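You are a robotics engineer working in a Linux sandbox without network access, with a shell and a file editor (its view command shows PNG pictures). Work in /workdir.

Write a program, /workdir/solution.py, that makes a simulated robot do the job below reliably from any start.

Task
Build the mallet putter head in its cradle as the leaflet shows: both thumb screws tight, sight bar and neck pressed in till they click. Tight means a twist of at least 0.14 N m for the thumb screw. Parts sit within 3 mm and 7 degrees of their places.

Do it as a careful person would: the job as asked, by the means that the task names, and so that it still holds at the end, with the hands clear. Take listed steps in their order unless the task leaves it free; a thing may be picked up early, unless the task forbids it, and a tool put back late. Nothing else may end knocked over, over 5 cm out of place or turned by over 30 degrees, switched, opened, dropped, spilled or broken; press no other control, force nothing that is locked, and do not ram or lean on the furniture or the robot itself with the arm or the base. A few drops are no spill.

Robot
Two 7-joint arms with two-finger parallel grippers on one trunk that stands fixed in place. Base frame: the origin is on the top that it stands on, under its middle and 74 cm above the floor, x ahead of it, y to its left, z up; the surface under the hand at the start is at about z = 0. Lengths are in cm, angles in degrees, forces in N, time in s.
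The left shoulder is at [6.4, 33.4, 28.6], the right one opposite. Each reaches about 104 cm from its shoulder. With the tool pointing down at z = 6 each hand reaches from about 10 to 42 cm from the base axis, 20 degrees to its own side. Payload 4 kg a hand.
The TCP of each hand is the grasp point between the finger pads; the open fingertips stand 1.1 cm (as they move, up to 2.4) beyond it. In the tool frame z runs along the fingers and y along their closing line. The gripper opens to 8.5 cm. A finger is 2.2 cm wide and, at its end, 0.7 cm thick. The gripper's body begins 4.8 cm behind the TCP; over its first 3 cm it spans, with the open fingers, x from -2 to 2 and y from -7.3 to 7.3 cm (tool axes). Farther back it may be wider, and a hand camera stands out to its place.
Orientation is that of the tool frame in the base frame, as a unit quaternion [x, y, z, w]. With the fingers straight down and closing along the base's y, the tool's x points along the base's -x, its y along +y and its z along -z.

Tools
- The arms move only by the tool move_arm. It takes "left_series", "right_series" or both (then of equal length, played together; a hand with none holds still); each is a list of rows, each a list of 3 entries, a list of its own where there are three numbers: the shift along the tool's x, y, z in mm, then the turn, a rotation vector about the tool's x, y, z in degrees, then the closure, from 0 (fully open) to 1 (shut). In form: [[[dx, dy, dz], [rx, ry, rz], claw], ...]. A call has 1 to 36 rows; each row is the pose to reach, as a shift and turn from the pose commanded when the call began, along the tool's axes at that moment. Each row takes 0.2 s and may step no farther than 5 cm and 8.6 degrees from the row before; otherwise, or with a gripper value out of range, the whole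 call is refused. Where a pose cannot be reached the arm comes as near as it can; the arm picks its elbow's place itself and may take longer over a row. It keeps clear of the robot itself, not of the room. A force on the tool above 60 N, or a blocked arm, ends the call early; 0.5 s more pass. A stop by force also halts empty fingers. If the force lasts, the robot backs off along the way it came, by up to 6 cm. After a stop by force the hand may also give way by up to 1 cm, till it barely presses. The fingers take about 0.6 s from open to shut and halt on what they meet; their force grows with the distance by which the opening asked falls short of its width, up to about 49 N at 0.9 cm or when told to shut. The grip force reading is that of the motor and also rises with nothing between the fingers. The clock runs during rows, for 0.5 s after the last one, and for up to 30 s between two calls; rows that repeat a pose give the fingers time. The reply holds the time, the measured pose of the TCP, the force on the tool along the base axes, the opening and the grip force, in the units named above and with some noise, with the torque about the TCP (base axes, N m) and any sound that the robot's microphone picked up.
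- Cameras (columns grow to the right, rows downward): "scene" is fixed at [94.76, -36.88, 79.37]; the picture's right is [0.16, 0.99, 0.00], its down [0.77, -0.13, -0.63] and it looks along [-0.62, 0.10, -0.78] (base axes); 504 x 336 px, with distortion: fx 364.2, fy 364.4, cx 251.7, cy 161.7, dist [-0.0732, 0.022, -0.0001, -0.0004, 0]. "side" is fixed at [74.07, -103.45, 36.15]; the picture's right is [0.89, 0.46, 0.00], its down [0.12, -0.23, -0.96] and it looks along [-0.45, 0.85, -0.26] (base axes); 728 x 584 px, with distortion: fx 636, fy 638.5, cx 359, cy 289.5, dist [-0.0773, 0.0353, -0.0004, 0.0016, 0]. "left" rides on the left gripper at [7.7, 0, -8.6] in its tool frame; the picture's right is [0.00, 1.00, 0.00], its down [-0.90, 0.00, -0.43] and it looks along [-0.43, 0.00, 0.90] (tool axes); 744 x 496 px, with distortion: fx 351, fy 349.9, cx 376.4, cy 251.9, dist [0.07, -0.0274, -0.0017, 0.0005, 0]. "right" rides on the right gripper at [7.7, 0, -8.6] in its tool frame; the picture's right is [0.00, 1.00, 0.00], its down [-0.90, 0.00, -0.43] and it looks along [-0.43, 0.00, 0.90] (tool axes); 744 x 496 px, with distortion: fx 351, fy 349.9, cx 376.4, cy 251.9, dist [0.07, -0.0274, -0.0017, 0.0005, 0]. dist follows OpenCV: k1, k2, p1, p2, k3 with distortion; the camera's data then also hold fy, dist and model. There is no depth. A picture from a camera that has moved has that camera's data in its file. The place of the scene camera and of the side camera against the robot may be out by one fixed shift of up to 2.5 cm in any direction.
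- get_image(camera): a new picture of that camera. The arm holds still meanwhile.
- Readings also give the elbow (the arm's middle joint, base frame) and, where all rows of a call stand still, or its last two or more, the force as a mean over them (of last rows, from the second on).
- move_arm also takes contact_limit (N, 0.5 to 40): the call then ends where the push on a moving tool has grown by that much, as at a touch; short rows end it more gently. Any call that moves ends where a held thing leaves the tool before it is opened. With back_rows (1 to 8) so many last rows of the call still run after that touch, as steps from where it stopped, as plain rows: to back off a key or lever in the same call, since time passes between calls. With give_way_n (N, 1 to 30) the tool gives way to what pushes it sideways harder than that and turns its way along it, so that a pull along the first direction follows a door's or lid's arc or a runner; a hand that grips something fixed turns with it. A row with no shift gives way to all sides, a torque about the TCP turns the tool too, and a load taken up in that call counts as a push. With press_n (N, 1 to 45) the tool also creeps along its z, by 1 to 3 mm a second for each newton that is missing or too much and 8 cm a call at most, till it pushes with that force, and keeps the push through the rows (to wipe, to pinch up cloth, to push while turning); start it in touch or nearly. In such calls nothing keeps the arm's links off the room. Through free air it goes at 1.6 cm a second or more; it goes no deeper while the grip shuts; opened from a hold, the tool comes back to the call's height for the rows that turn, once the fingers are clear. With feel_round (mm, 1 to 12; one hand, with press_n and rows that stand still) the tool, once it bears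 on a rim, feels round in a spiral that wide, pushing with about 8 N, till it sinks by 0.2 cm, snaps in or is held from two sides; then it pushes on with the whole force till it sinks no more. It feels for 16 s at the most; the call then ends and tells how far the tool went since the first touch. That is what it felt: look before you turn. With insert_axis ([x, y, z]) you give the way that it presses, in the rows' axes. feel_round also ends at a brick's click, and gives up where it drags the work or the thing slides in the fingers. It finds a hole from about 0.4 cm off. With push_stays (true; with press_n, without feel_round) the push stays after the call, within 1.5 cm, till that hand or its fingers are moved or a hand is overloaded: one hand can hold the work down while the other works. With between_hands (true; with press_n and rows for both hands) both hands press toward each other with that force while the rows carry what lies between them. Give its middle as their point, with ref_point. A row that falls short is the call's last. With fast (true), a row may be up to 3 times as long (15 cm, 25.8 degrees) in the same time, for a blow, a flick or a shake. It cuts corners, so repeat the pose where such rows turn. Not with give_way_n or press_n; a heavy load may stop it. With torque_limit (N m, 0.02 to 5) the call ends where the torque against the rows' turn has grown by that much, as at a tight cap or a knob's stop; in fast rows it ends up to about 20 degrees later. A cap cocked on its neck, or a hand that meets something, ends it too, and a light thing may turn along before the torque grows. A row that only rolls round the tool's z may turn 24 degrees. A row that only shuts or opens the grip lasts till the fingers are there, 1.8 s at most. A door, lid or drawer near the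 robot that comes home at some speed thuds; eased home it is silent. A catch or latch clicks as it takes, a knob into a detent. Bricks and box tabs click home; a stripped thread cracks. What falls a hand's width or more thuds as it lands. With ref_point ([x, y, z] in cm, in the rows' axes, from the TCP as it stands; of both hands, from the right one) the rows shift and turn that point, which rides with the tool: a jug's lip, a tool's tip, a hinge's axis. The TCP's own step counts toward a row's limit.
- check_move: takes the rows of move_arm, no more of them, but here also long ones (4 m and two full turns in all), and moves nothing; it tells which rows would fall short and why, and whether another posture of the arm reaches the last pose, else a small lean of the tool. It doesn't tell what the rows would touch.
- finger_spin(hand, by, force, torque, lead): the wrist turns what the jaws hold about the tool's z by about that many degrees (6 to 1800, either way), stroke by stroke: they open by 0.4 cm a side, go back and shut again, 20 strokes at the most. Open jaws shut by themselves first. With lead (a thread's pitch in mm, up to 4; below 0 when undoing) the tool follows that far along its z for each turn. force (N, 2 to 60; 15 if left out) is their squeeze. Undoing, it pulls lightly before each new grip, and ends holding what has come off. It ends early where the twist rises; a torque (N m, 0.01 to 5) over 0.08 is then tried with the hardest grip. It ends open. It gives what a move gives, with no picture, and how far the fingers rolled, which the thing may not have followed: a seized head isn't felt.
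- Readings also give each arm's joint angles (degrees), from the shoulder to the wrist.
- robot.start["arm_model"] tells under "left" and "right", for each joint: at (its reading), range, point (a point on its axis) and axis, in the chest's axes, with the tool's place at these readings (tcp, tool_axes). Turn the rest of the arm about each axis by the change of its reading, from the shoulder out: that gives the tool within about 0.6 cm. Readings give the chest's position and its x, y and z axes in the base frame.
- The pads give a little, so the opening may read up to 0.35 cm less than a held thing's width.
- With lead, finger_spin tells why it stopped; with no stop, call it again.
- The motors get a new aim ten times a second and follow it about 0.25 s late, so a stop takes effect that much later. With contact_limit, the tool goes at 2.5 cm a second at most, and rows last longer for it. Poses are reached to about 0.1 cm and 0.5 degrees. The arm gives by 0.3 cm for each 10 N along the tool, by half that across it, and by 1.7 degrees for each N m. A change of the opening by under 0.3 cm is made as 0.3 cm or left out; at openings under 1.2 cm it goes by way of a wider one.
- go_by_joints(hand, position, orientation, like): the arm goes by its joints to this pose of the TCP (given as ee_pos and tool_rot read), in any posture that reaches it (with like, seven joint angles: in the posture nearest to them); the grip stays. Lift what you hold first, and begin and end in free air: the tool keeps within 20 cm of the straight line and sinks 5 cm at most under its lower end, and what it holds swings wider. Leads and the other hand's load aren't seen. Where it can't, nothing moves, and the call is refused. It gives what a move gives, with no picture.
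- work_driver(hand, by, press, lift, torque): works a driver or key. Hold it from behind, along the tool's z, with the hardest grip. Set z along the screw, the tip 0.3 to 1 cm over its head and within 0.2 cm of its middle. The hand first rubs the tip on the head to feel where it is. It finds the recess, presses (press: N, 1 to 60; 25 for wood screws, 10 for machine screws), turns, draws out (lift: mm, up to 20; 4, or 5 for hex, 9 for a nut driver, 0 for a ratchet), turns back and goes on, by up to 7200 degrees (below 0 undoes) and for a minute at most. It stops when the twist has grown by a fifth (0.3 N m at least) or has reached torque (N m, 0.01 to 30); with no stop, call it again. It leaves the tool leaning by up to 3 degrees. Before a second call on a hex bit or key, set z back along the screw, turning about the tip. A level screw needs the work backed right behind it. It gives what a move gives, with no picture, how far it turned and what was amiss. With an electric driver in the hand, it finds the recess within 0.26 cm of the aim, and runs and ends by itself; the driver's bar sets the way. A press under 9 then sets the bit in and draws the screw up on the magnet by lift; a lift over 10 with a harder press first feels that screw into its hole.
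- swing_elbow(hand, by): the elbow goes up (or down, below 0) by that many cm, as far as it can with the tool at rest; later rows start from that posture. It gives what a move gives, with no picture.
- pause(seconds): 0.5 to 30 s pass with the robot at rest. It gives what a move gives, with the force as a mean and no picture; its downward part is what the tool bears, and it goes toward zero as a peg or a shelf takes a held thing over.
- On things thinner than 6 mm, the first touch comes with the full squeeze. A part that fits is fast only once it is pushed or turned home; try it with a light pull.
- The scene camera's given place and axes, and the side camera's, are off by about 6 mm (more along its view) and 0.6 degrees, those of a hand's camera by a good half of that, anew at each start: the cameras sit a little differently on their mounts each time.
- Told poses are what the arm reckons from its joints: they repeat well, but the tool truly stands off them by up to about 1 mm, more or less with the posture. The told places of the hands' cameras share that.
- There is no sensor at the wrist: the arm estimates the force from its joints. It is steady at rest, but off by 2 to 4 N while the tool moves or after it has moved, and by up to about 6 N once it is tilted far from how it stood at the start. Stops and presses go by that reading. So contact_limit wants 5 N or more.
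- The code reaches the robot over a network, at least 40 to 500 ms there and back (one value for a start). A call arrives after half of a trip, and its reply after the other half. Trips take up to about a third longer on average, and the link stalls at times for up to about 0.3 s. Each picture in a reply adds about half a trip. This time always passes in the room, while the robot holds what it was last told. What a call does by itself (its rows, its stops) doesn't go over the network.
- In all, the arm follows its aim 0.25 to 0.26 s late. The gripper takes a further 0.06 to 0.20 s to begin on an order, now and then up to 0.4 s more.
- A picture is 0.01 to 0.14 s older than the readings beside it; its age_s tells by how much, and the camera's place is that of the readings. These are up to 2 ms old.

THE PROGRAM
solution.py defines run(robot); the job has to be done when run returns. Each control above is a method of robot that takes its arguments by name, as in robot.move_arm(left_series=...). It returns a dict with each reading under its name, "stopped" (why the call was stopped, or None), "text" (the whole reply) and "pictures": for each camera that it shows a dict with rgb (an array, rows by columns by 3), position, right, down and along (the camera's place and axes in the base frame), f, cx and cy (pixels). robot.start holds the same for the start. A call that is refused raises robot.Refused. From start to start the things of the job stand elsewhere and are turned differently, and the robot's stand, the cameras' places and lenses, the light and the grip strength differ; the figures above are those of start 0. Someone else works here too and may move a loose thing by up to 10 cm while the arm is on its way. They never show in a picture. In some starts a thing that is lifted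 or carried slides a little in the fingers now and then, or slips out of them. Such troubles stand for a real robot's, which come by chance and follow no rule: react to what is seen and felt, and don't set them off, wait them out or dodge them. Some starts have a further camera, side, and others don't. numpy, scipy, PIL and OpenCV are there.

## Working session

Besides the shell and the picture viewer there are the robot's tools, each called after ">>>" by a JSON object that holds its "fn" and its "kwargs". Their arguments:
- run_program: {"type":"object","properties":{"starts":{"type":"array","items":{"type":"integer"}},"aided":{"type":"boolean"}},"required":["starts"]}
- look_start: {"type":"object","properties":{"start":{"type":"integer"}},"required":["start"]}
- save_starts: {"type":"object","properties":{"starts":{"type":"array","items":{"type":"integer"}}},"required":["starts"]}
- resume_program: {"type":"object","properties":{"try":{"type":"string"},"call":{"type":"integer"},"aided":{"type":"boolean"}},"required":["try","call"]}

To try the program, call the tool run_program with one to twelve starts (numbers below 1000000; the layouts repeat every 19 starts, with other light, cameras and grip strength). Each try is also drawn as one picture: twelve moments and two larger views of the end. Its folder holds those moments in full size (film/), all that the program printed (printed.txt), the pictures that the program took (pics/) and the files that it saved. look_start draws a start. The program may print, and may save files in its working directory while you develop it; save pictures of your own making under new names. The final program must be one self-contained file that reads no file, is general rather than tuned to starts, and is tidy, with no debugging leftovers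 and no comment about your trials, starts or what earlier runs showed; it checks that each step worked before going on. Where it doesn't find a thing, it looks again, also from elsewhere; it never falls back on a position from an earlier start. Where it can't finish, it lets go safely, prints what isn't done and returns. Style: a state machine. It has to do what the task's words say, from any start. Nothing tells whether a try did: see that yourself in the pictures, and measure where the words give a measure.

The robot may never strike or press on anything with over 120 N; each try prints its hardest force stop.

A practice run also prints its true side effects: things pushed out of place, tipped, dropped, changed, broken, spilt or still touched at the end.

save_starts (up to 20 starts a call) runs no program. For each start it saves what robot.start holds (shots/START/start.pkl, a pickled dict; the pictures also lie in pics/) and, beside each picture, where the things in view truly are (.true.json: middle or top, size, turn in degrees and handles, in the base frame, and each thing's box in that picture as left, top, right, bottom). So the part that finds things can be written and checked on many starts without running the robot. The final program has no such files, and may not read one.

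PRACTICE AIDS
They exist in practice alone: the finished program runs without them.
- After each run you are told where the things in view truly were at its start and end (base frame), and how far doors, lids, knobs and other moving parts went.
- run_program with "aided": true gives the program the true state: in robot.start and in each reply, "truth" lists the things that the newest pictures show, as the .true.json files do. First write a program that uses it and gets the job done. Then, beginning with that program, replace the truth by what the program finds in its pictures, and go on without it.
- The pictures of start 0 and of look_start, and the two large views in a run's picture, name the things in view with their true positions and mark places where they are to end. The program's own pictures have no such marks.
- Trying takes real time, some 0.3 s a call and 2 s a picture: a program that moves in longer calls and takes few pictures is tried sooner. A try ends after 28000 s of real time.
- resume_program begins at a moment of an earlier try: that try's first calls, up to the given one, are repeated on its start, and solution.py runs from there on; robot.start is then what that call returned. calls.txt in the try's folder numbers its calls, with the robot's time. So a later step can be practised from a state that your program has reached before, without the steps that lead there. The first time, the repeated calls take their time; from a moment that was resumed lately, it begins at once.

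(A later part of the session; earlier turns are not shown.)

```bash
cd /workdir && cat src/70_job.py
```

```text
# ------------------------------------------------------------------------------------------------
# The job
# ------------------------------------------------------------------------------------------------

TIGHT = 0.2
MOST_TRIES = 20


class Step:
    """A step of the leaflet.  place: the part's seat on its base.  rim: the height, on the base,
    from which the part is guided.  For a part that has to be fastened, proud: how far above its
    seat it stands before that; spot: where on it the fingertips go; yaws: how they may be turned."""

    def __init__(self, name, kind, base, place, rim, proud=0.0, spot=None, yaws=range(0, 360, 30)):
        self.name, self.kind, self.base, self.place, self.rim = name, kind, base, place, rim
        self.proud, self.spot, self.yaws = proud, spot, yaws
        self.tries, self.fast = 0, not proud


def leaflet_steps():
    sides = ("left", "right")
    return ([Step("mallet body into the cradle", BODY, CRADLE, (0, 0, 0.8), 1.6),
             Step("face insert into its slot", INSERT, BODY, (0, -4.67, 0.4), 2.6)]
            + [Step(f"{kind.name} into the {side} {row} pocket", kind, BODY, (*place, 0.4), 1.8)
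               for kind, row, places in ((BRASS, "front", FRONT_POCKETS), (RED, "rear", REAR_POCKETS))
               for side, place in zip(sides, places)]
            + [Step("crown plate on to the body", CROWN, BODY, (0, 0, 1.8), 2.6)]
            + [Step(f"{side} thumb screw in and tight", SCREW, BODY, (*place, 1.5), 2.6, 0.3, (0, 0, 1.25))
               for side, place in zip(sides, SCREW_HOLES)]
            + [Step("sight bar pressed in", BAR, CROWN, (0, 0.4, 0), 0.8, 0.4, (0, 0, 1.0)),
               Step("neck pressed in", NECK, BODY, (*SOCKET, 0.8), 2.6, 0.2, (0, 0.6, 5.25), (90, 270))])


class Job:
    """The state machine.  Each state is a method that gives the next state, or None at the end.

    survey - inspect - choose - locate - plan - approach - pick - carry - align - lower - release
    - check, and for screws, sight bar and neck on to fasten - tighten or press - check.  A part
    that needs a new grip, or is in the way, goes from release back to choose.  search, lost,
    put_back and give_up deal with what goes wrong.
    """

    def __init__(self, robot):
        self.scene, self.steps = Scene(), leaflet_steps()
        self.rig = Rig(robot, self.scene)
        self.arm = self.part = self.transfer = self.hold = self.target = None
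        self.views, self.sights, self.banned = [], [], []
        self.aside, self.misses = False, 0

    def run(self):
        state = self.survey
        while state:
            state = state()

    # -- helpers ---------------------------------------------------------------------------------

    @property
    def step(self):
        return self.steps[0]

    @property
    def cradle(self):
        return self.scene.first(CRADLE)

    def seat(self, proud=0.0):
        return self.scene.first(self.step.base).pose @ shift(*self.step.place) @ shift(z=proud)

    def rim(self):
        return self.scene.first(self.step.base).pose[2, 3] + self.step.rim

    def take_in(self, views, point):
        """Brings the scene round a point up to date."""
        known = len(self.scene.loose())
        review_things(self.scene, views, point)
        find_things(self.scene, views[-1:])
        if len(self.scene.loose()) < known:
            self.plan_search(point)

    def plan_search(self, point):
        """Lists the sights in which to seek a part: round that point, then all over the table."""
        spots = [apply(self.cradle.pose, (x, y, 0)) for x in (0, 22, -22, 42, -42) for y in (3, -20)]
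        spots.sort(key=lambda spot: np.linalg.norm(spot - point))
        self.sights = ([(point, WIDE + 3), (point, WIDE)] + [(spot, FAR) for spot in spots]
                       + [(spot, WIDE) for spot in spots])

    def anchor(self, view):
        """Measures the cradle and then what is in it, as this hand sees them from here."""
        group = [thing for thing in self.scene.things if thing.seated]
        others = [thing for thing in self.scene.around(self.cradle, 0.0) if not thing.seated]
        reaches = reaches_for(0.3, view.scale(self.cradle.centre))
        fit_edges(group, [view], (0.3, 0.3, 0.15, 0.05, 0.05, 1.0), reaches, others)
        group.remove(self.cradle)
        if group:
            fit_edges(group, [view], (0.05, 0.05, 0.002, 0.01, 0.01, 0.4), reaches[-3:], others + [self.cradle])

    def in_seat(self, view):
        """The step's part as the picture shows it in its seat, or None."""
        kind, proud = self.step.kind, self.step.proud
        search = Search(self.scene, kind, [view], self.part)
        part = max((search.measure(self.seat(height), (0.06, 0.06, 0.03 + proud / 4, 0.5, 0.5, 1), 0.2)
                    for height in {0.0, proud}), key=lambda reading: reading.edges)
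        telling = kind not in (BODY, INSERT)
        return part if part.edges > 0.5 and (part.colour > 0.25 or not telling) else None

    def draft(self, part, aside, ignore=()):
        """The first transfer on the part's way to its seat or out of the way, or None."""
        planner = Planner(self.scene, self.rig.arms, part, self.banned, ignore)
        transfers = planner.plan() if aside else planner.plan(self.seat(self.step.proud), self.rim())
        return next(iter(transfers), None)

    def holding(self):
        width = self.transfer.grip.width
        return max(width - 0.5, 0.1) < self.arm.opening < width + 0.3

    def back_off(self):
        hover = hover_of(self.arm.tool)
        self.arm.move(line(self.arm.tool, hover, 1.5))
        self.arm.settle(hover, 0.5)

    def setback(self, why, state):
        """Counts a failed try, and goes on with that state unless there have been too many."""
        print(f"{self.step.name}: {why}")
        self.step.tries += 1
        return state if self.step.tries < MOST_TRIES else self.give_up

    # -- finding the parts -----------------------------------------------------------------------

    def survey(self):
        """Looks over the table with both hands, and calibrates their cameras."""
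        rig = self.rig
        for arm in rig.arms:
            arm.open_views.append(arm.view(arm.robot.start["pictures"][arm.side], rig.other(arm)))
        views = [arm.open_views[0] for arm in rig.arms]
        for arm in rig.arms:
            rig.rise(arm)
        for azimuth in (25, 45, 0):
            for arm, inward in zip(rig.arms, (-1, 1)):
                pose = arm.chain.from_polar((31, inward * azimuth, SURVEY_HEIGHT, 0, 0, 0))
                rig.travel(arm, pose, floor=SURVEY_HEIGHT - 3)
                views.append(rig.look(arm))
            find_things(self.scene, views)
            if self.cradle:
                self.cradle.seated = True
                for arm in rig.arms:
                    rig.choose_parking(arm)
                self.plan_search(self.cradle.centre)
                return self.inspect
        print("The cradle is nowhere to be seen.")
        return self.give_up

    def inspect(self):
        """Has a close look at the cradle, for loose parts in it and round it."""
        view = self.rig.look_at(self.cradle.centre, WIDE)
        if view:
            self.anchor(view)
            self.take_in([view], self.cradle.centre)
        return self.choose

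    def choose(self):
        """Takes the next part that the leaflet asks for, or first what lies on it or in its seat."""
        if not self.steps:
            return self.finish
        if self.sights and any(kind.pinches for kind in self.scene.missing()):
            return self.search
        parts = [thing for thing in self.scene.loose() if thing.kind is self.step.kind]
        if not parts:
            self.step.tries += MOST_TRIES // 3
            self.plan_search(self.cradle.centre)
            return self.setback(f"no {self.step.kind.name} is to be seen", self.search)
        part = max(parts, key=lambda thing: (thing is self.part, thing.score))
        ghosts = [(Thing(part.kind, self.seat(lift)), 0.35) for lift in (0.2, 1.5, 3.0)]
        ghosts += [(Thing(part.kind, raised(part.pose, 1.0)), -0.2)]
        self.part = next((thing for thing in self.scene.loose() if thing is not part
                          and any(thing.overlaps(*ghost) for ghost in ghosts)), part)
        self.aside = self.part is not part
        return self.locate

    def search(self):
        """Takes one more look for missing parts."""
        point, distance = self.sights.pop(0)
        view = self.rig.look_at(point, distance)
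        if view:
            review_things(self.scene, [view], point)
            find_things(self.scene, [view])
        return self.choose

    def locate(self):
        """Has a close look at the part and at what lies round it, and a second one if in doubt."""
        part, self.views = self.part, []
        draft = self.draft(part, self.aside)
        for _ in range(2):
            point = part.centre
            view = self.rig.look_at(point, WIDE if part.kind in CARRIERS else NEAR,
                                    draft and draft.arm, draft and draft.pick)
            if view is None:
                return self.setback(f"no place from which to see the {part.kind.name}", self.inspect)
            self.views.append(view)
            part.scale = 0.0
            self.take_in(self.views, point)
            if part not in self.scene.things:
                return self.setback(f"the {part.kind.name} is not where it was seen", self.choose)
            if part.score > CLEAR and part.usual and part.spread is not LOOSE:
                break
        return self.plan

    # -- moving a part ---------------------------------------------------------------------------

    def plan(self):
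        """Finds a grip and a way for the part; if other parts allow none, one of them goes first."""
        part = self.part
        self.transfer = self.draft(part, self.aside)
        if self.transfer:
            return self.approach
        near = self.scene.around(part, 6.0) + self.scene.around(Thing(self.step.kind, self.seat()), 6.0)
        near = [thing for thing in self.scene.loose() if thing in near and thing is not part]
        near.sort(key=lambda thing: np.linalg.norm(thing.centre - part.centre))
        if near and self.draft(part, self.aside, near):
            for thing in [thing for thing in near if self.draft(part, self.aside, [thing])] + near:
                if self.draft(thing, True):
                    self.part, self.aside = thing, True
                    return self.setback(f"the {thing.kind.name} is in the way", self.locate)
        self.banned = []
        self.step.tries += 2
        return self.setback(f"no grip found for the {part.kind.name}", self.locate)

    def approach(self):
        """Goes to just over the part, and measures it once more from there."""
        transfer, part, rig = self.transfer, self.part, self.rig
        arm = self.arm = transfer.arm
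        self.banned.append((arm, transfer.pick))
        rig.park(rig.other(arm))
        arm.set_opening(rig.widest_opening(transfer.pick, transfer.grip.width))
        if not (rig.travel(arm, hover_of(transfer.pick)) and arm.can_reach([transfer.pick])):
            return self.setback(f"the hand cannot get to the {part.kind.name} like this", self.plan)
        views = [rig.look(arm)] + self.views * (part.spread is LOOSE)
        fresh = Search(self.scene, part.kind, views, part).measure(part.pose, part.spread, 0.3)
        distance, angle = part.kind.mismatch(fresh.pose, part.pose)
        if fresh.score < LIKELY or distance > 0.5 or angle > 12:
            return self.setback(f"the {part.kind.name} does not lie as it did", self.locate)
        transfer.pick = part.kind.alike(fresh.pose, part.pose) @ inverse(part.pose) @ transfer.pick
        part.adopt(fresh)
        return self.pick

    def pick(self):
        """Lowers the open jaws round the part, shuts them and lifts it."""
        transfer, arm, part = self.transfer, self.arm, self.part
        near = between(transfer.pick, hover_of(transfer.pick), 0.35)
        if not arm.move(line(arm.tool, near, 1.0), contact_limit=15):
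            arm.move(line(near, transfer.pick, 0.4), contact_limit=10)
        if difference(arm.tool, transfer.pick)[0] > 0.25:
            self.back_off()
            return self.setback("the fingers met something on their way down", self.locate)
        arm.settle(transfer.pick, 0.03)
        opening = arm.asked
        arm.set_opening(0.0)
        if not self.holding():
            why = f"the jaws shut to {arm.opening:.2f} cm, which is not the {part.kind.name}"
            arm.set_opening(opening)
            self.back_off()
            return self.setback(why, self.locate)
        self.hold = Hold(part.kind, inverse(transfer.grip.pose), self.rig.look(arm))
        part.held, self.misses = True, 0
        self.rig.sounds.clear()
        arm.move(line(arm.tool, raised(arm.tool, 3.0), 0.75))
        return self.carry

    def carry(self):
        """Takes the part to just over its goal."""
        transfer, arm = self.transfer, self.arm
        arrived = (self.holding() and self.rig.travel(arm, transfer.above_goal(), transfer.balls(), [self.part])
                   and arm.can_reach([transfer.place]))
        if not self.holding():
            return self.lost
        if not arrived:
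            self.banned.append((arm, transfer.place))
            return self.setback(f"no way with the {self.part.kind.name} like this", self.put_back)
        return self.align

    def put_back(self):
        """Makes the place where the part was taken its goal."""
        if self.transfer.back:
            return self.release
        self.transfer.turn_back()
        return self.carry

    def align(self):
        """Measures, in one picture, how the part sits in the fingers and where it is to go."""
        transfer, part = self.transfer, self.part
        view = self.rig.look(self.arm)
        self.hold.follow(view)
        part.pose = view.tool @ self.hold.pose
        if transfer.to_seat:
            self.anchor(view)
            transfer.goal = part.kind.alike(self.seat(self.step.proud), transfer.goal)
            transfer.rim = self.rim()
        if part.kind.round:
            transfer.goal = part.kind.alike(transfer.goal, part.pose)
        place = transfer.goal @ inverse(self.hold.pose)
        transfer.place = raised(place, drop_for(place, transfer.grip.width)[0])
        return self.lower

    def lower(self):
        """Lowers the part to its goal.  If it lands on the rim, it is measured anew, and from then
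        on the hand also feels round for the way in."""
        transfer, arm = self.transfer, self.arm
        depth = transfer.depth()
        above = raised(transfer.place, depth + 0.4)

        def short():
            return arm.tool[2, 3] - transfer.place[2, 3]

        if not arm.move(line(arm.tool, above, 0.8), contact_limit=10):
            arm.settle(above)
            if self.holding():
                arm.move(line(above, raised(transfer.place, -0.05), 0.2), contact_limit=8)
        if self.holding() and depth > 0.3 and 0.25 < short() < depth + (0.3 if self.misses else -0.4):
            arm.move([arm.tool] * 3, press_n=12, feel_round=3, insert_axis=(-arm.tool[2, :3]).tolist())
        if not self.holding():
            return self.lost
        if short() < max(0.25 if transfer.to_seat else 0.5, depth - 0.4):
            return self.release
        self.misses += 1
        if self.misses > 2 and transfer.back:
            return self.release
        arm.move(line(arm.tool, transfer.above_goal(), 1.0))
        if not self.holding():
            return self.lost
        if self.misses < 3:
            return self.align
        self.misses = 0
        return self.setback(f"the {self.part.kind.name} does not go down to its place", self.put_back)

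    def release(self):
        """Lets go of the part and draws the hand back."""
        transfer, arm, part = self.transfer, self.arm, self.part
        part.pose, part.spread, part.held = arm.tool @ self.hold.pose, FIRM, False
        arm.set_opening(self.rig.widest_opening(arm.tool, transfer.grip.width))
        self.back_off()
        part.pose, part.scale = transfer.goal, 0.0
        if transfer.back:
            return self.inspect
        self.banned, self.rig.eyes = [], []
        self.step.tries += not transfer.to_seat
        if self.step.tries >= MOST_TRIES:
            return self.give_up
        return self.check if transfer.to_seat else self.choose

    def lost(self):
        """The part has left the fingers; it may have fallen into its seat, or lies near the hand."""
        part = self.part
        part.pose, part.held = self.arm.tool @ self.hold.pose, False
        self.scene.things.remove(part)
        self.back_off()
        self.banned, self.rig.eyes = [], []
        self.plan_search(part.centre * (1, 1, 0))
        over_seat = self.transfer.to_seat and np.linalg.norm((part.pose - self.seat())[:2, 3]) < 4
        return self.setback(f"the {part.kind.name} slipped out of the fingers",
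                            self.check if over_seat else self.choose)

    # -- finishing a step ------------------------------------------------------------------------

    def check(self):
        """Looks whether the part sits in its seat, if need be from two sides."""
        step, scene, views, reading = self.step, self.scene, [], None
        point = (self.cradle.centre + self.seat()[:3, 3]) / 2
        while reading is None and len(views) < 2:
            views.append(self.rig.look_at(point, WIDE - 2, self.arm))
            if views[-1] is None:
                return self.setback("no place from which to see the cradle", self.check)
            self.anchor(views[-1])
            reading = self.in_seat(views[-1])
        if self.part in scene.things:
            scene.things.remove(self.part)
        if reading is None:
            step.fast = not step.proud
            self.take_in(views, point)
            self.plan_search(point)
            return self.setback(f"the {step.kind.name} is not in its seat", self.choose)
        part = self.part = reading
        seat = self.seat(0.0 if step.fast else step.proud)
        part.pose = flat(*part.pose[:2, 3], seat[2, 3], yaw_of(part.pose)) if part.kind in CARRIERS else seat
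        part.seated = True
        scene.things.append(part)
        if not step.fast:
            return self.fasten
        print("Done:", self.steps.pop(0).name)
        self.banned, self.rig.eyes = [], []
        return self.choose

    def fasten(self):
        """Brings a hand upright over the part: open to turn a screw, shut to press anything else."""
        step, screw = self.step, self.step.kind is SCREW
        width = SCREW.pinches[0].width * screw
        grips = [shift(*step.spot) @ turn(z=yaw) @ DOWN @ shift(z=-tip_reach(width)) for yaw in step.yaws]
        hovers = np.array([raised(self.seat() @ grip, 4.0) for grip in grips])
        choices = [(strain + abs(arm.chain.to_polar(hover)[5]) / 90, arm, hover) for arm in self.rig.arms
                   for hover, strain in zip(hovers, arm.chain.strain(hovers)) if np.isfinite(strain)]
        choice = self.rig.send(choices, 1.7 * width)
        if choice is None:
            return self.setback(f"no way to the {step.kind.name}", self.check)
        self.arm, grip = choice[1], inverse(self.seat()) @ raised(choice[2], -4.0)
        self.anchor(self.rig.look(self.arm))
        self.target = self.seat() @ grip
        return self.tighten if screw else self.press

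    def tighten(self):
        """Turns the screw down with the fingers till it takes the twist."""
        step, arm = self.step, self.arm
        start = raised(self.target, step.proud)
        arm.move(line(arm.tool, start, 0.8), contact_limit=10)
        if difference(arm.tool, start)[0] < 0.25:
            arm.settle(start)
            for _ in range(3):
                reply = arm.call("finger_spin", hand=arm.side, by=1800, force=20, torque=TIGHT, lead=1)
                if reply["stopped"]:
                    step.fast = "torque asked" in reply["stopped"]
                    break
        self.back_off()
        return self.check if step.fast else self.setback("the screw is not tight yet", self.check)

    def press(self):
        """Feels for the top of the part, and presses it down till it clicks."""
        step, arm = self.step, self.arm

        def proud():
            return arm.tool[2, 3] - self.target[2, 3]

        def clicked():
            return any("snap" in sound or "click" in sound for sound in self.rig.sounds)

        above = raised(self.target, step.proud + 0.6)
        if not arm.move(line(arm.tool, above, 1.0), contact_limit=10):
            arm.settle(above)
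            arm.move(line(above, self.target, 0.2), contact_limit=8)
        if proud() < step.proud + 0.25:
            arm.move([arm.tool] * 10, press_n=45)
            if not clicked():
                arm.move(line(arm.tool, raised(arm.tool, -0.45), 0.1))
            step.fast = proud() < (0.3 if clicked() else 0.3 * step.proud)
        self.back_off()
        return self.check if step.fast else self.setback("it has not clicked home", self.check)

    # -- the end ---------------------------------------------------------------------------------

    def finish(self):
        for arm in self.rig.arms:
            self.rig.park(arm)
        print("The putter head is built.")

    def give_up(self):
        """Sets down what the hand holds, takes both hands away and tells what is left to do."""
        if self.part and self.part.held:
            self.arm.move(line(self.arm.tool, raised(self.arm.tool, -self.arm.tool[2, 3]), 0.5), contact_limit=8)
            self.arm.set_opening(self.transfer.grip.width + LEAST_SLACK)
            self.back_off()
        for arm in self.rig.arms:
            if arm.parking is not None:
                self.rig.park(arm)
        print("Not done: " + "; ".join(step.name for step in self.steps) + ".")


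def run(robot):
    Job(robot).run()
```

```bash
cd /workdir; cat dev/hook.py dev/dv.py dev/snap.py dev/e5.py dev/e5.sh dev/slide.py; ls dev runs; ls -la runs/012*/ | head -70
```

```text
# ---- dev hook: logs every call ----
import pickle as _pk, time as _tm, traceback as _tb, os as _os
_T = []
def _P(p): return '[%.2f %.2f %.2f|y%.1f t%.1f]' % (*p[:3, 3], yaw_of(p), tilt_of(p))
def _D(a, b):
    d = inverse(a) @ b; return '(%+.2f %+.2f %+.2f|%+.1f %+.1f %+.1f)' % (*d[:3, 3], *rotation_vector(d[:3, :3]))
def _note(*a): _T.append(' '.join(str(x) for x in a))
class Spy:
    def __init__(s, robot):
        s._r = robot; s.start = robot.start; s.Refused = robot.Refused; s.log = []; s.t0 = _tm.time(); s.wall = 0.
    def __getattr__(s, name):
        def f(**kw):
            t = _tm.time()
            try: r = getattr(s._r, name)(**kw)
            except s.Refused as e: _note('   REFUSED', name, str(e)[:300]); raise
            s.wall += _tm.time() - t
            e = dict(r)
            if e.get('pictures'): e['pictures'] = {k: {**p, 'rgb': p.get('png') or cv2.imencode('.png', np.asarray(p['rgb']))[1].tobytes()} for k, p in e['pictures'].items()}
            s.log.append((name, kw, e)); h = 'left' if 'left_series' in kw or 'left' in (kw.get('hand'), kw.get('camera')) else 'right'
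            extra = [l for l in r.get('text', '').split('\n') if l and not l.startswith(('left', 'right', 'time', 'chest'))]
            opts = {k: v for k, v in kw.items() if 'series' not in k and k != 'insert_axis'}
            if name == 'get_image': _note('   #%d pic' % len(s.log))
            elif name == 'check_move':
                if 'fall short' in r['text']: _note('   #%d check' % len(s.log), r['text'][:300])
            elif opts or extra or r.get('stopped'):
                _note('   #%d' % len(s.log), name, opts, 'z%.2f' % r[h + '_ee_pos'][2], 'F', r[h + '_force'], 'o', r[h + '_opening'], 'STOP' if r.get('stopped') else '', ' '.join(extra)[:420])
            return r
        return f
    def dump(s):
        st = dict(s.start); st['pictures'] = {k: {**p, 'rgb': cv2.imencode('.png', np.asarray(p['rgb']))[1].tobytes()} for k, p in st['pictures'].items()}
        if not _os.environ.get('REPLAY'): _pk.dump([('start', {}, st)] + s.log, open('log.pk', 'wb')); open('trace.txt', 'w').write('\n'.join(_T) + '\n')
        print('calls', len(s.log), 'real %.0f s, of which robot %.0f s' % (_tm.time() - s.t0, s.wall))
_fit = fit_edges
def fit_edges(things, views, spread, reaches, others=(), axes=np.eye(3), lens=None):
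    before = things[0].pose if things else None
    r = _fit(things, views, spread, reaches, others, axes, lens)
    import sys; who = sys._getframe(1).f_code.co_name; who2 = sys._getframe(2).f_code.co_name
    if things and (who == 'anchor' or who2 in ('approach', '__init__')):
        A = pose_of(axes, things[0].centre); B = before @ inverse(things[0].pose) @ A
        _note('   fit', who, things[0].kind.name, '%.2f' % r.mean(), _D(B, A))
    return r
_measure = Search.measure
def _meas(self, pose, spread, error):
    t = _measure(self, pose, spread, error)
    if error == 0.2: _note('   seat', t.kind.name, '%.2f/%.2f' % (t.edges, t.colour), _D(pose, t.pose))
    return t
Search.measure = _meas
_hfit = Hold.fit; _HF = []
def _hf(self, *a): t = _hfit(self, *a); _HF.append(t.edges); return t
Hold.fit = _hf
_follow = Hold.follow
def _fol(self, view):
    b = self.pose; del _HF[:]; _follow(self, view)
    _note('   follow n%d firm %.2f slid %.2f' % (len(self.imprint.points), _HF[0], max(_HF[1:])), _D(np.eye(4), inverse(self.pads) @ self.pose @ inverse(b) @ self.pads))
Hold.follow = _fol
_plan = Planner.plan; _COST = [0]
def _pl(self, *a): r = _plan(self, *a); _COST[0] = '%.1f n%d' % (self.cost, len(r)) if r else '-'; return r
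Planner.plan = _pl
def _jobrun(job):
    state = job.survey; _print = print; said = []
    def _say(*a):
        _note('>>', *a)
        if not str(a[0]).startswith('Done'): said.append(' '.join(a))
    globals()['print'] = _say
    try:
        while state:
            name = state.__name__; _note(name.upper(), 't=%.0f' % job.rig.arms[0].readings['time']); state = state()
            if name in ('inspect', 'locate', 'search'):
                for th in job.scene.things if name == 'inspect' else [job.part] if name == 'locate' else []: _note('   ', th.kind.name, _P(th.pose), '%.2f/%.2f s%.0f' % (th.edges, th.colour, th.scale), 'LOOSE' if th.spread is LOOSE else '')
                if job.scene.missing(): _note('    missing', [k.name for k in job.scene.missing()])
            if name == 'plan' and job.transfer:
                tr = job.transfer; _note('    %s w%.1f seat=%s cost %s pick' % (tr.arm.side, tr.grip.width, tr.to_seat, _COST[0]), tr.arm.chain.to_polar(tr.pick).round(), 'place', tr.arm.chain.to_polar(tr.place).round(), _P(tr.goal))
            if name == 'align': _note('    place z %.2f' % job.transfer.place[2, 3])
            if name == 'fasten' and job.target is not None: _note('    target z %.2f' % job.target[2, 3])
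            if _STOP and _STOP(job, name): break
    finally:
        globals()['print'] = _print
        _print(len(said) - 1, 'setbacks:', ' | '.join(t.split(': ', 1)[-1][:60] for t in said[:-1][:6]), '\n', said[-1][:150] if said else '')
_STOP = None
Job.run = _jobrun
_run = run
def run(robot):
    spy = Spy(robot)
    try: _run(spy)
    except Exception: print(_tb.format_exc()[-900:])
    finally: spy.dump()
"""dev helpers: exec the src files into this namespace"""
import glob, pickle, sys, os, json, time
for _f in sorted(glob.glob('/workdir/src/*.py')): exec(compile(open(_f).read(),_f,'exec'))
np.set_printoptions(linewidth=200,suppress=True,precision=3)
def loadview(f,lens,opening=8.5):
    d=pickle.load(open(f,'rb')); v=View(list(d['pictures'].values())[0],lens,opening); v.name=f.split('/')[-1][:-4]; return v
def overlay(v,items,centre=None,half=None,zoom=2,reach=3,marks=True,text=''):
    im=cv2.resize(v.rgb,None,fx=zoom,fy=zoom,interpolation=cv2.INTER_CUBIC)
    Z=lambda p:tuple(int(round(a)) for a in (np.array(p)+.5)*zoom-.5)
    for solid,pose in items:
        pts,px,n=v.model_edges(solid,pose)
        if len(pts)<2: continue
        off,s=v.find_edges(px,n,reach)
        for p,o,t in zip(px,off,edge_trust(s)):
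            cv2.circle(im,Z(p),1,((0,255,0) if abs(o)<.7 else (255,255,0) if abs(o)<1.4 else (255,0,0)) if t>.3 and marks else (255,0,255),-1)
    if centre is not None:
        c=Z(v.project(np.array(centre,float))); h=[int(a*zoom) for a in np.broadcast_to(half,2)]
        im=cv2.copyMakeBorder(im,h[1],h[1],h[0],h[0],cv2.BORDER_CONSTANT)
        c=np.clip(c,0,[v.rgb.shape[1]*zoom,v.rgb.shape[0]*zoom]).astype(int)
        im=im[c[1]:c[1]+2*h[1],c[0]:c[0]+2*h[0]].copy()
    cv2.putText(im,getattr(v,'name','')+' '+text,(2,12),0,.42,(255,255,0))
    return im
def save(f,ims,cols):
    h=max(i.shape[0] for i in ims); w=max(i.shape[1] for i in ims)
    W=np.zeros((h*((len(ims)+cols-1)//cols),w*cols,3),np.uint8)
    for k,i in enumerate(ims): W[(k//cols)*h:(k//cols)*h+i.shape[0],(k%cols)*w:(k%cols)*w+i.shape[1]]=i
    cv2.imwrite(f,W[...,::-1])
def P(pose): return '[%.3f %.3f %.3f | yaw %.2f tilt %.2f]'%(*pose[:3,3],yaw_of(pose),tilt_of(pose))
def L(lens): return np.r_[lens.error[:3,3],rotation_vector(lens.error[:3,:3])]
def fit_shape(make,par,free,groups,rounds=(4,3,2,2),sig=0.15):
    """groups: list of dict(pose,views,spread,lens(bool)). joint fit of shape params, poses, lenses"""
    par=dict(par); par0=dict(par)
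    for reach in rounds:
        solid=make(**par); S0,cr=solid.edges(); dS=[]
        for k in free:
            for e in (2e-4,-2e-4):
                S1,_=make(**{**par,k:par[k]+e}).edges()
                if S1.shape==S0.shape and np.abs(S1-S0)[:,0].max()<.01: break
            else: print('param',k,'changes sampling'); S1=S0
            dS.append((S1[:,0]-S0[:,0])/e)
        dS=np.array(dS); from scipy.spatial import cKDTree; tree=cKDTree(S0[:,0])
        n=len(free); N=n+12*len(groups); H=np.zeros((N,N)); b=np.zeros(N); allg=[]
        for gi,g in enumerate(groups):
            pose=g['pose']; centre=apply(pose,solid.centre)
            for v in g['views']:
                pts,px,nr=v.model_edges(solid,pose,g.get('others',()))
                if len(pts)<4: continue
                off,st=v.find_edges(px,nr,reach); idx=tree.query(pts)[1]
                world=apply(pose,pts); cam=v.pose; local=apply(inverse(cam),world)
                sl=nr*v.focal/local[:,2:]; sl=np.c_[sl,-(sl*local[:,:2]).sum(1)/local[:,2]]; push=sl@cam[:3,:3].T
                J=np.zeros((len(pts),N))
                if n: J[:,:n]=np.einsum('kij,ij->ik',dS[:,idx]@pose[:3,:3].T,push)
                J[:,n+12*gi:n+12*gi+12]=np.c_[push,np.radians(cross(world-centre,push)),-sl,-np.radians(cross(local,sl))]
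                w=edge_trust(st)/(1+(off/(.35*reach))**2)**2
                H+=J.T@(J*w[:,None]); b+=J.T@(w*off); allg.append(off[edge_trust(st)>.5])
        st=np.r_[[1/sig**2]*n,np.concatenate([1/np.r_[g['spread'],([.4]*3+[.5]*3 if g.get('lens') else [1e-6]*6)]**2 for g in groups])]
        b[:n]-=st[:n]*np.array([par[k]-par0[k] for k in free])
        for gi,g in enumerate(groups):
            i=n+12*gi
            if g.get('lens'): b[i+6:i+12]-=st[i+6:i+12]*L(g['views'][0].lens)
            if 'z' in g: b[i+2]-=st[i+2]*(g['pose'][2,3]-g['z'])
        step=np.linalg.solve(H+np.diag(st),b)
        for k,s in zip(free,step): par[k]+=s
        for gi,g in enumerate(groups):
            s=step[n+12*gi:n+12*gi+12]; c=apply(g['pose'],solid.centre)
            g['pose']=shift(*c+s[:3])@turn(*s[3:6])@shift(*-c)@g['pose']
            l=g['views'][0].lens; l.error=l.error@shift(*s[6:9])@turn(*s[9:])
    sd=np.sqrt(np.diag(np.linalg.inv(H+np.diag(st))))
    print('median |gap| %.2f'%np.median(np.abs(np.concatenate(allg))),{k:'%.3f(%.3f)'%(par[k],s) for k,s in zip(free,sd)})
    return par,make(**par)
def loadlog(run):
    f=glob.glob(f'/workdir/runs/{run}*/log.pk')[0]; log=pickle.load(open(f,'rb'))
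    for n,k,r in log:
        for p in (r.get('pictures') or {}).values(): p['rgb']=cv2.imdecode(np.frombuffer(p['rgb'],np.uint8),-1)
    return log
class Fake:
    """kinematics-only robot"""
    class Refused(Exception): pass
    def __init__(s,start):
        s.start=start; s.ch={h:Chain(start,h) for h in('left','right')}; s.r={k:v for k,v in start.items() if k not in('pictures',)}; s.n=0
    def put(s,h,q):
        T=s.ch[h].forward(q)[0]; s.r[h+'_joint angles']=list(q); s.r[h+'_ee_pos']=list(T[:3,3]); s.r[h+'_tool_rot']=list(Rotation.from_matrix(T[:3,:3]).as_quat())
    def move_arm(s,left_series=None,right_series=None,**kw):
        s.n+=1; s.r['stopped']=None; s.r['text']=''
        for h,rows in(('left',left_series),('right',right_series)):
            if not rows: continue
            assert len(rows)<=36
            T=pose_of(Rotation.from_quat(s.r[h+'_tool_rot']).as_matrix(),s.r[h+'_ee_pos']); ps=[T@shift(*np.array(r[0])/10)@turn(*r[1]) for r in rows]
            for a,b in zip([T]+ps,ps):
                d,an=difference(a,b); assert d<=5 and an<=8.6,(d,an)
            rng=s.ch[h].range; s.ch[h].range=rng+[-2.4,2.4]
            tr=s.ch[h].follow(np.array(s.r[h+'_joint angles']),ps); s.ch[h].range=rng
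            if tr is None: s.r['stopped']='blocked'; print('FAKE: blocked'); continue
            s.put(h,tr[-1]); s.r[h+'_ee_pos']=list(ps[-1][:3,3]); s.r[h+'_tool_rot']=list(Rotation.from_matrix(ps[-1][:3,:3]).as_quat())
            s.r[h+'_opening']=8.5*(1-rows[-1][2]); s.r['time']+=.2*len(rows)+.8
        return dict(s.r)
    def check_move(s,**kw): return {'text':'every row is in reach'}
    def swing_elbow(s,hand,by):
        ch=s.ch[hand]; q=np.array(s.r[hand+'_joint angles']); T=ch.forward(q)[0]
        for k in range(300):
            t,p,a=ch.forward(q); J=np.c_[cross(a,t[:3,3]-p),30*a].T; n=np.linalg.svd(J)[2][-1]
            dz=cross(a[:3],p[3]-p[:3])[:,2]@n[:3]
            if abs(dz)<.15: break
            tr=ch.follow(q+np.sign(dz*by)*n*1.5,[T])
            if tr is None or (np.abs(tr[0][[0,2,4,6]])>169).any(): break
            q=tr[0]; s.r['time']+=.04
        s.r[hand+'_joint angles']=list(q); s.r[hand+'_elbow']=list(ch.forward(q)[1][3]); return dict(s.r)
    def get_image(s,camera):
        T=pose_of(Rotation.from_quat(s.r[camera+'_tool_rot']).as_matrix(),s.r[camera+'_ee_pos'])@MOUNT; s.r['time']+=.3
        return {'pictures':{camera:{**s.start['pictures'][camera],'position':T[:3,3],'right':T[:3,0],'down':T[:3,1],'along':T[:3,2]}}}
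def start_of(s): return pickle.load(open(f'/workdir/shots/{s}/start.pkl','rb'))
def replay_views(run,lenses=None):
    """all hand views of a logged run, with readings and blinds as the program would have them"""
    log=loadlog(run); st=log[0][2]
    class Rb: start=st
    R=dict(st); arms={s:Arm(Rb,s,R,[]) for s in('left','right')}; vs=[]
    for i,(n,k,r) in enumerate(log):
        R.update(r)
        for c,p in (r.get('pictures') or {}).items():
            if c in arms:
                v=arms[c].view(p,arms['left' if c=='right' else 'right']); v.name=f'{run[4:]} {c[0]}{len(vs)} call{i}'; v.side=c; v.call=i; v.truth=r.get('truth'); vs.append(v)
    return vs
def show(v,things,zoom=1,centre=None,half=None,text=''):
    im=overlay(v,[(t.kind.solid,t.pose) for t in things],centre,half,zoom,text=text); return im
KINDS={k.name:k for k in list(STOCK)+[LEAFLET]}
def snaps(run):
    """call -> (view, scene before, scene after, info) rebuilt with the present sources"""
    log=pickle.load(open(glob.glob(f'/workdir/runs/{run}*/log.pk')[0],'rb')); S=pickle.load(open(f'/workdir/tmp/snap_{run}.pk','rb'))
    def get(i):
        s=S[i]; p=dict(log[i][2]['pictures'][s['side']]); p['rgb']=cv2.imdecode(np.frombuffer(p['rgb'],np.uint8),-1)
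        lens=Lens(); lens.mount,lens.error=s['mount'],s['error']; v=View(p,lens,s['reading'],s['opening'],s['blinds']); v.name=f'{run[4:]} #{i}'; v.truth=log[i][2].get('truth')
        def scene(ts):
            sc=Scene(); sc.table=np.unpackbits(s['table'])[:sc.table.size].reshape(sc.table.shape)>0
            for d in ts:
                t=Thing(KINDS[d['kind']],d['pose'].copy()); t.seated,t.held,t.matches,t.colour,t.scale=d['seated'],d['held'],d.get('matches',np.full(30,d.get('edges',0.))),d['colour'],d['scale']; t.spread=LOOSE if d['loose'] else FIRM; sc.things.append(t)
            return sc
        return v,scene(s['before']),scene(s['after'])
    return S,get

def huemap(v):
    pal={'green':(0,110,0),'grey':(150,150,150),'tan':(200,140,80),'yellow':(255,230,0),'red':(255,0,0),'blue':(0,60,255)}
    im=np.array([pal[n] for n,_,_ in HUES],np.uint8)[v.colours[0]]; im[~v.clear]//=3; return im
def logs_at(v,px,r=3):
    logs=np.log(cv2.GaussianBlur(v.image,(0,0),.7)+6); red,blue,light=logs[...,0]-logs[...,1],logs[...,2]-logs[...,1],logs[...,1]
    green=v.clear&(red<-.05)&(blue<0)&(red+blue<-.25); ref=[np.median(p[green]) for p in(red,blue,light)] if green.sum()>500 else [-.14,-.2,np.median(light)]
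    x,y=map(int,px); return np.round([np.median(p[y-r:y+r+1,x-r:x+r+1])-m for p,m in zip((red,blue,light),ref)],2),np.round(ref,2),int(green.sum())
"""python3 dev/snap.py RUN: replays and stores every view with the scene as known at the next robot call (tmp/snap_RUN.pk, plain data)"""
import sys; sys.path.insert(0,'/workdir/dev')
from rp import *
def plain(t,G): return dict(kind=t.kind.name,pose=t.pose.copy(),seated=t.seated,held=t.held,matches=t.matches,colour=t.colour,scale=t.scale,loose=t.spread is G['LOOSE'])
for run in sys.argv[1:]:
    G={}; d=glob.glob(f'/workdir/runs/{run}*/')[0]; exec(compile(open(d+'solution.py').read(),d+'solution.py','exec'),G); G['print']=lambda *a:None
    log=loadlog(run); out={}
    class R2(Replay):
        def __getattr__(s,name):
            f=Replay.__getattr__(s,name)
            def g(**kw):
                if s.i in out and 'after' not in out[s.i]: out[s.i]['after']=[plain(t,G) for t in job.scene.things]; out[s.i]['error']=out[s.i].pop('lens').error.copy()
                return f(**kw)
            return g
    rb=R2(log,10**6); job=G['Job'](G['Spy'](rb)); look=G['Arm'].look
    def spylook(s,other):
        v=look(s,other); f=sys._getframe(1); names=[]
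        while f: names.append(f.f_code.co_name); f=f.f_back
        out[rb.i]=dict(side=s.side,state=names[names.index('_jobrun')-1],step=job.steps[0].name if job.steps else '',lens=v.lens,mount=v.lens.mount,reading=v.reading,opening=v.opening,blinds=v.blinds,
            before=[plain(t,G) for t in job.scene.things],part=job.scene.things.index(job.part) if job.part in job.scene.things else None,held=job.hold.pose.copy() if job.hold else None,mat=job.scene.mat.astype(np.float16),table=np.packbits(job.scene.table))
        return v
    G['Arm'].look=spylook
    try: job.run()
    except End: pass
    pickle.dump({k:v for k,v in out.items() if 'after' in v},open(f'/workdir/tmp/snap_{run}.pk','wb')); print(run,len(out),'views; replayed to',rb.i,'of',len(log))
"""perception regression on aided snapshots: python3 dev/e5.py RUN.. ; prints problems and score ranges"""
import sys; sys.path.insert(0,'/workdir/dev')
from dv import *
from tab import sh
import collections
ST=collections.defaultdict(list); bad=0; N=0
for run in sys.argv[1:]:
    S,get=snaps(run); out=[]
    for c,s in S.items():
        if s['state'] not in('locate','inspect','search'): continue
        v,sc,_=get(c); T=[u for u in v.truth or [] if 'centre' in u]
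        if not T: continue
        point=v.on_plane([v.middle+(0,-20)],1)[0]; before=list(sc.things)
        if s['part'] is not None and s['state']=='locate': sc.things[s['part']].scale=0
        review_things(sc,[v],point); find_things(sc,[v])
        def near(t):
            c_=[u for u in T if u['name']==t.kind.name]
            u=min(c_,key=lambda u:np.linalg.norm(t.centre-u['centre'])) if c_ else None
            return u,(np.linalg.norm(t.centre-u['centre']) if u else 99)
        for t in before:
            if t not in sc.things and near(t)[1]<1: out.append('#%d LOST %s%s'%(c,sh[t.kind.name],'(refound)' if any(np.linalg.norm(o.centre-t.centre)<1.5 for o in sc.all(t.kind)) else ''))
        for t in sc.things:
            if t.seated or t.kind is LEAFLET: continue
            u,d=near(t); close=np.linalg.norm(t.centre-point)<9 and v.shows(v.project(t.centre))
            if t not in before and d>1.5: out.append('#%d FALSE %s %.2f/%.2f s%d'%(c,sh[t.kind.name],t.edges,t.colour,t.scale))
            elif close and t.kind.pinches:
                N+=1
                if d>.35 or abs(tilt_of(t.pose)-u['tilt'])>8: out.append('#%d %s d%.1f t%d/%s %.2f/%.2f'%(c,sh[t.kind.name],d,tilt_of(t.pose),u and u['tilt'],t.edges,t.colour))
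                else: ST[sh[t.kind.name]].append((t.edges,t.colour,t.score))
    bad+=len(out); print(run,' | '.join(out),flush=True)
print('bad',bad,'of',N,' '.join('%s e%.2f c%.2f s%.2f/%.2f'%(k,*np.median(a,0),np.min(a,0)[2]) for k,a in ST.items()))
#!/bin/bash
export OMP_NUM_THREADS=1 OPENBLAS_NUM_THREADS=1; cd /workdir
a=(); b=(); i=0; for r in "$@"; do if ((i%2)); then b+=($r); else a+=($r); fi; i=$((i+1)); done
python3 dev/e5.py "${a[@]}" > tmp/o1.txt 2>&1 & python3 dev/e5.py "${b[@]}" > tmp/o2.txt 2>&1; wait; cat tmp/o1.txt tmp/o2.txt | cut -c1-700
"""true in-hand pose over time (aided runs): prints only holds in which it changed"""
import sys,pickle,glob,numpy as np
from scipy.spatial.transform import Rotation as R
for run in sys.argv[1:]:
    log=pickle.load(open(glob.glob(f'/workdir/runs/{run}*/log.pk')[0],'rb')); cur={}; st=dict(log[0][2]); nh=0
    def flush(h):
        global nh
        a=cur.pop(h,None)
        if a and len(a)>2:
            nh+=1; d=np.array([x[2] for x in a])-a[0][2]
            if np.abs(d[:,:3]).max()>.22 or np.abs(d[:,3]).max()>2.6: print(run,a[0][1],' '.join('#%d(%.1f %.1f %.1f|%.0f)'%(x[0],*e) for x,e,p in zip(a,d,np.r_[d[:1]+9,d[:-1]]) if np.abs((e-p)/[.15,.15,.15,1.5]).max()>1),'last #%d'%a[-1][0])
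    for i,(n,k,r) in enumerate(log):
        st.update(r)
        if n=='get_image': continue
        for h in('left','right'):
            if st[h+'_finger_force']>15 and st[h+'_opening']>.2:
                p=np.array(st[h+'_ee_pos']); M=R.from_quat(st[h+'_tool_rot']).as_matrix()
                ts=[t for t in st.get('truth',[]) if 'centre' in t and (h not in cur or t['name']==cur[h][0][1])]
                if not ts: continue
                t=min(ts,key=lambda t:np.linalg.norm(t['centre']-p-2*M[:,2])); lean=np.degrees(np.arccos(-M[2,2]))
                if np.linalg.norm(t['centre']-p)<8: cur.setdefault(h,[]).append((i,t['name'],np.r_[M.T@(t['centre']-p),abs(t['tilt']-lean) if lean<12 else 0]))
            else: flush(h)
    print(run,'holds',nh)
dev:
col.py
d1.py
d1.sh
d2.py
d3.py
dv.py
e1.py
e2.py
e3.py
e4.py
e5.py
e5.sh
g1.py
h.sh
h1.py
h2.py
h3.py
hook.py
kin0.py
m2.py
m3.py
m4.py
m5.py
m6.py
m7.py
m8.py
m_all.py
m_body.py
mont.py
ov.py
p1.py
p2.py
p3.py
pk2png.py
q1.py
q2.py
rect.py
rp.py
slide.py
snap.py
sv.py
t1.py
t2.py
tab.py
x2.py
x3.py
x4.py
x5.py
x6.py
xlib.py

runs:
002_start5
003_start2
005_start1
006_start5
006_start6
007_start5
007_start6
008_start19
008_start20
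008_start21
008_start22
008_start23
008_start24
008_start26
008_start27
008_start30
008_start31
009_start23
009_start30
010_start22
010_start23
010_start30
011_start23
011_start27
011_start30
012_start22
012_start24
012_start26
012_start27
012_start30
runs/012_start22/:
total 40884
drwxr-xr-x  2 agent agent     4096 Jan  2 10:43 .
drwxr-xr-x 32 agent agent     4096 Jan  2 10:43 ..
-rw-r--r--  1 agent agent    12422 Jan  1  1970 calls.txt
-rw-r--r--  1 agent agent  1455803 Jan  1  1970 film.png
-rw-r--r--  1 agent agent 40229728 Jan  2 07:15 log.pk
-rw-r--r--  1 agent agent      181 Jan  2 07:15 printed.txt
-rw-r--r--  1 agent agent   121011 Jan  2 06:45 solution.py
-rw-r--r--  1 agent agent    21219 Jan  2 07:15 trace.txt

runs/012_start24/:
total 38812
drwxr-xr-x  2 agent agent     4096 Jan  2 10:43 .
drwxr-xr-x 32 agent agent     4096 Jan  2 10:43 ..
-rw-r--r--  1 agent agent    11782 Jan  1  1970 calls.txt
-rw-r--r--  1 agent agent  1501349 Jan  1  1970 film.png
-rw-r--r--  1 agent agent 38066518 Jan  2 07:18 log.pk
-rw-r--r--  1 agent agent      180 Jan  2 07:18 printed.txt
-rw-r--r--  1 agent agent   121011 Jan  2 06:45 solution.py
-rw-r--r--  1 agent agent    22629 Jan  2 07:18 trace.txt

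runs/012_start26/:
total 23144
drwxr-xr-x  2 agent agent     4096 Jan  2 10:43 .
drwxr-xr-x 32 agent agent     4096 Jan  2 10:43 ..
-rw-r--r--  1 agent agent     6178 Jan  1  1970 calls.txt
-rw-r--r--  1 agent agent  1534588 Jan  1  1970 film.png
-rw-r--r--  1 agent agent 22006449 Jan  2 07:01 log.pk
-rw-r--r--  1 agent agent      465 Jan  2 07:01 printed.txt
-rw-r--r--  1 agent agent   121011 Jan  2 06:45 solution.py
-rw-r--r--  1 agent agent    10045 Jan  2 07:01 trace.txt

runs/012_start27/:
total 1624
drwxr-xr-x  2 agent agent    4096 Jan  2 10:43 .
drwxr-xr-x 32 agent agent    4096 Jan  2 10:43 ..
-rw-r--r--  1 agent agent   19187 Jan  1  1970 calls.txt
-rw-r--r--  1 agent agent 1470843 Jan  1  1970 film.png
-rw-r--r--  1 agent agent     335 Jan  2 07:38 printed.txt
-rw-r--r--  1 agent agent  121011 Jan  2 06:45 solution.py
-rw-r--r--  1 agent agent   29690 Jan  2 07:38 trace.txt

runs/012_start30/:
total 1632
drwxr-xr-x  2 agent agent    4096 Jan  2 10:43 .
drwxr-xr-x 32 agent agent    4096 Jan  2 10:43 ..
-rw-r--r--  1 agent agent   12006 Jan  1  1970 calls.txt
-rw-r--r--  1 agent agent 1496751 Jan  1  1970 film.png
-rw-r--r--  1 agent agent     242 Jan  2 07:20 printed.txt
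-rw-r--r--  1 agent agent  121011 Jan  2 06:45 solution.py
-rw-r--r--  1 agent agent   21376 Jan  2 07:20 trace.txt
```

```bash
cd /workdir && cp -r src tmp/src_v4 && export OMP_NUM_THREADS=1 OPENBLAS_NUM_THREADS=1 && ls -la tmp/snap_* ; (nohup python3 dev/snap.py 012_start26 012_start22 > tmp/sn1.txt 2>&1 &) ; (nohup python3 dev/snap.py 012_start24 > tmp/sn2.txt 2>&1 &) ; cat dev/rp.py dev/h.sh dev/d1.sh dev/x3.py; for r in runs/0{08,09,10,11}*; do echo $r $(ls -la $r/log.pk 2>/dev/null | awk '{print $5}'); done
```

```text
-rw-r--r-- 1 agent agent   915039 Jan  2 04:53 tmp/snap_009_start23.pk
-rw-r--r-- 1 agent agent  2384756 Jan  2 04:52 tmp/snap_010_start22.pk
-rw-r--r-- 1 agent agent   958065 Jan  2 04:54 tmp/snap_010_start23.pk
-rw-r--r-- 1 agent agent  1432357 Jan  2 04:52 tmp/snap_010_start30.pk
-rw-r--r-- 1 agent agent 24732582 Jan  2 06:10 tmp/snap_011_start23.pk
-rw-r--r-- 1 agent agent 17688418 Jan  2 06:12 tmp/snap_011_start27.pk
"""replay a logged run offline: python3 dev/rp.py RUN CALL -> job object at that call (import use)"""
import sys,os; os.environ['REPLAY']='1'; sys.path.insert(0,'/workdir/dev')
import pickle,glob,cv2,numpy as np
class End(Exception): pass
def loadlog(run):
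    f=glob.glob(f'/workdir/runs/{run}*/log.pk')[0]; log=pickle.load(open(f,'rb'))
    for n,k,r in log:
        for p in (r.get('pictures') or {}).values(): p['rgb']=cv2.imdecode(np.frombuffer(p['rgb'],np.uint8),-1)
    return log
class Replay:
    class Refused(Exception): pass
    def __init__(s,log,upto): s.log=log; s.start=log[0][2]; s.i=0; s.upto=upto
    def __getattr__(s,name):
        def f(**kw):
            s.i+=1
            if s.i>s.upto or s.i>=len(s.log): raise End()
            n,k,r=s.log[s.i]
            if n!=name: print('DIVERGED at',s.i,n,name); raise End()
            return r
        return f
def replay(run,upto,src=None):
    G={}; d=glob.glob(f'/workdir/runs/{run}*/')[0]
    src=src or (d+'solution.py' if os.path.exists(d+'solution.py') else '/workdir/solution.py')
    exec(compile(open(src).read(),src,'exec'),G)
    job=G['Job'](G['Spy'](Replay(loadlog(run),upto)))
    try: job.run()
    except End: pass
    return G,job
cd /workdir; export OMP_NUM_THREADS=1 OPENBLAS_NUM_THREADS=1; (python3 dev/h1.py tmp/h_a.pk 010_start22 011_start27 008_start{19,20,21,22,23} & python3 dev/h1.py tmp/h_b.pk 010_start30 011_start23 010_start23 008_start{24,26,27,30,31}; wait); python3 dev/h3.py
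cd /workdir; export OMP_NUM_THREADS=1 OPENBLAS_NUM_THREADS=1; (python3 dev/d1.py 19 20 21 22 23 > tmp/o1.txt & python3 dev/d1.py 24 26 27 30 31 > tmp/o2.txt; wait; cat tmp/o1.txt tmp/o2.txt | python3 -c "
import sys
for l in sys.stdin:
    p=l.strip().split(' | '); print(p[0][:p[0].index(']')+1],[x for x in p[1:] if 'L ' not in x and ('!!' in x or min(map(float,x.split()[1].split('/')))<.5 and 'Cr' not in x)])")
"""python3 dev/x3.py RUN:call:KIND ...  shows all hypotheses of examine near the true things of that kind"""
import sys; sys.path.insert(0,'/workdir/dev')
from dv import *
ims=[]
for a in sys.argv[1:]:
    run,c,k=a.split(':')[:3]; S,get=snaps(run); v,sc,_=get(int(c)); kind=globals()[k]
    point=v.on_plane([v.middle+(0,-20)],1)[0]
    for u in [u for u in v.truth if u['name']==kind.name and v.scale(u["centre"])>11 and v.shows(v.project(np.array(u["centre"])))]:
        but=min(sc.all(kind),key=lambda t:np.linalg.norm(t.centre-u['centre']),default=None)
        if but and np.linalg.norm(but.centre-u['centre'])>2.5: but=None
        se=Search(sc,kind,[v],but); R=[]; m=se.measure
        def mm(*a): t=m(*a); R.append(t); return t
        se.measure=mm; best=se.examine(np.array(u['centre'][:2]))
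        print(a,u['centre'],u['tilt'],' | '.join('%st%d z%.2f d%.1f %.2f/%.2f n%d m%.2f'%('*'*(t is best),tilt_of(t.pose),t.centre[2],np.linalg.norm(t.centre-u['centre']),t.edges,t.colour,len(t.matches),t.merit) for t in R))
        R=R or [best]; true=min(R,key=lambda t:np.linalg.norm(t.centre-u['centre'])+abs(tilt_of(t.pose)-u['tilt'])/30)
        h=int(v.scale(u['centre'])*kind.solid.radius*1.5); z=125/h
        ims+=[show(v,[],z,u['centre'],h),show(v,[best],z,u['centre'],h),show(v,[true],z,u['centre'],h)]
save('tmp/x.png',ims,6)
runs/008_start19 4659253
runs/008_start20 4760340
runs/008_start21 4298262
runs/008_start22 4560703
runs/008_start23 3742060
runs/008_start24 4224801
runs/008_start26 4617602
runs/008_start27 4739588
runs/008_start30 3864931
runs/008_start31 5294987
runs/009_start23 21522999
runs/009_start30 16952271
runs/010_start22
runs/010_start23 23173173
runs/010_start30 33394467
runs/011_start23
runs/011_start27 32710880
runs/011_start30 4823762
```

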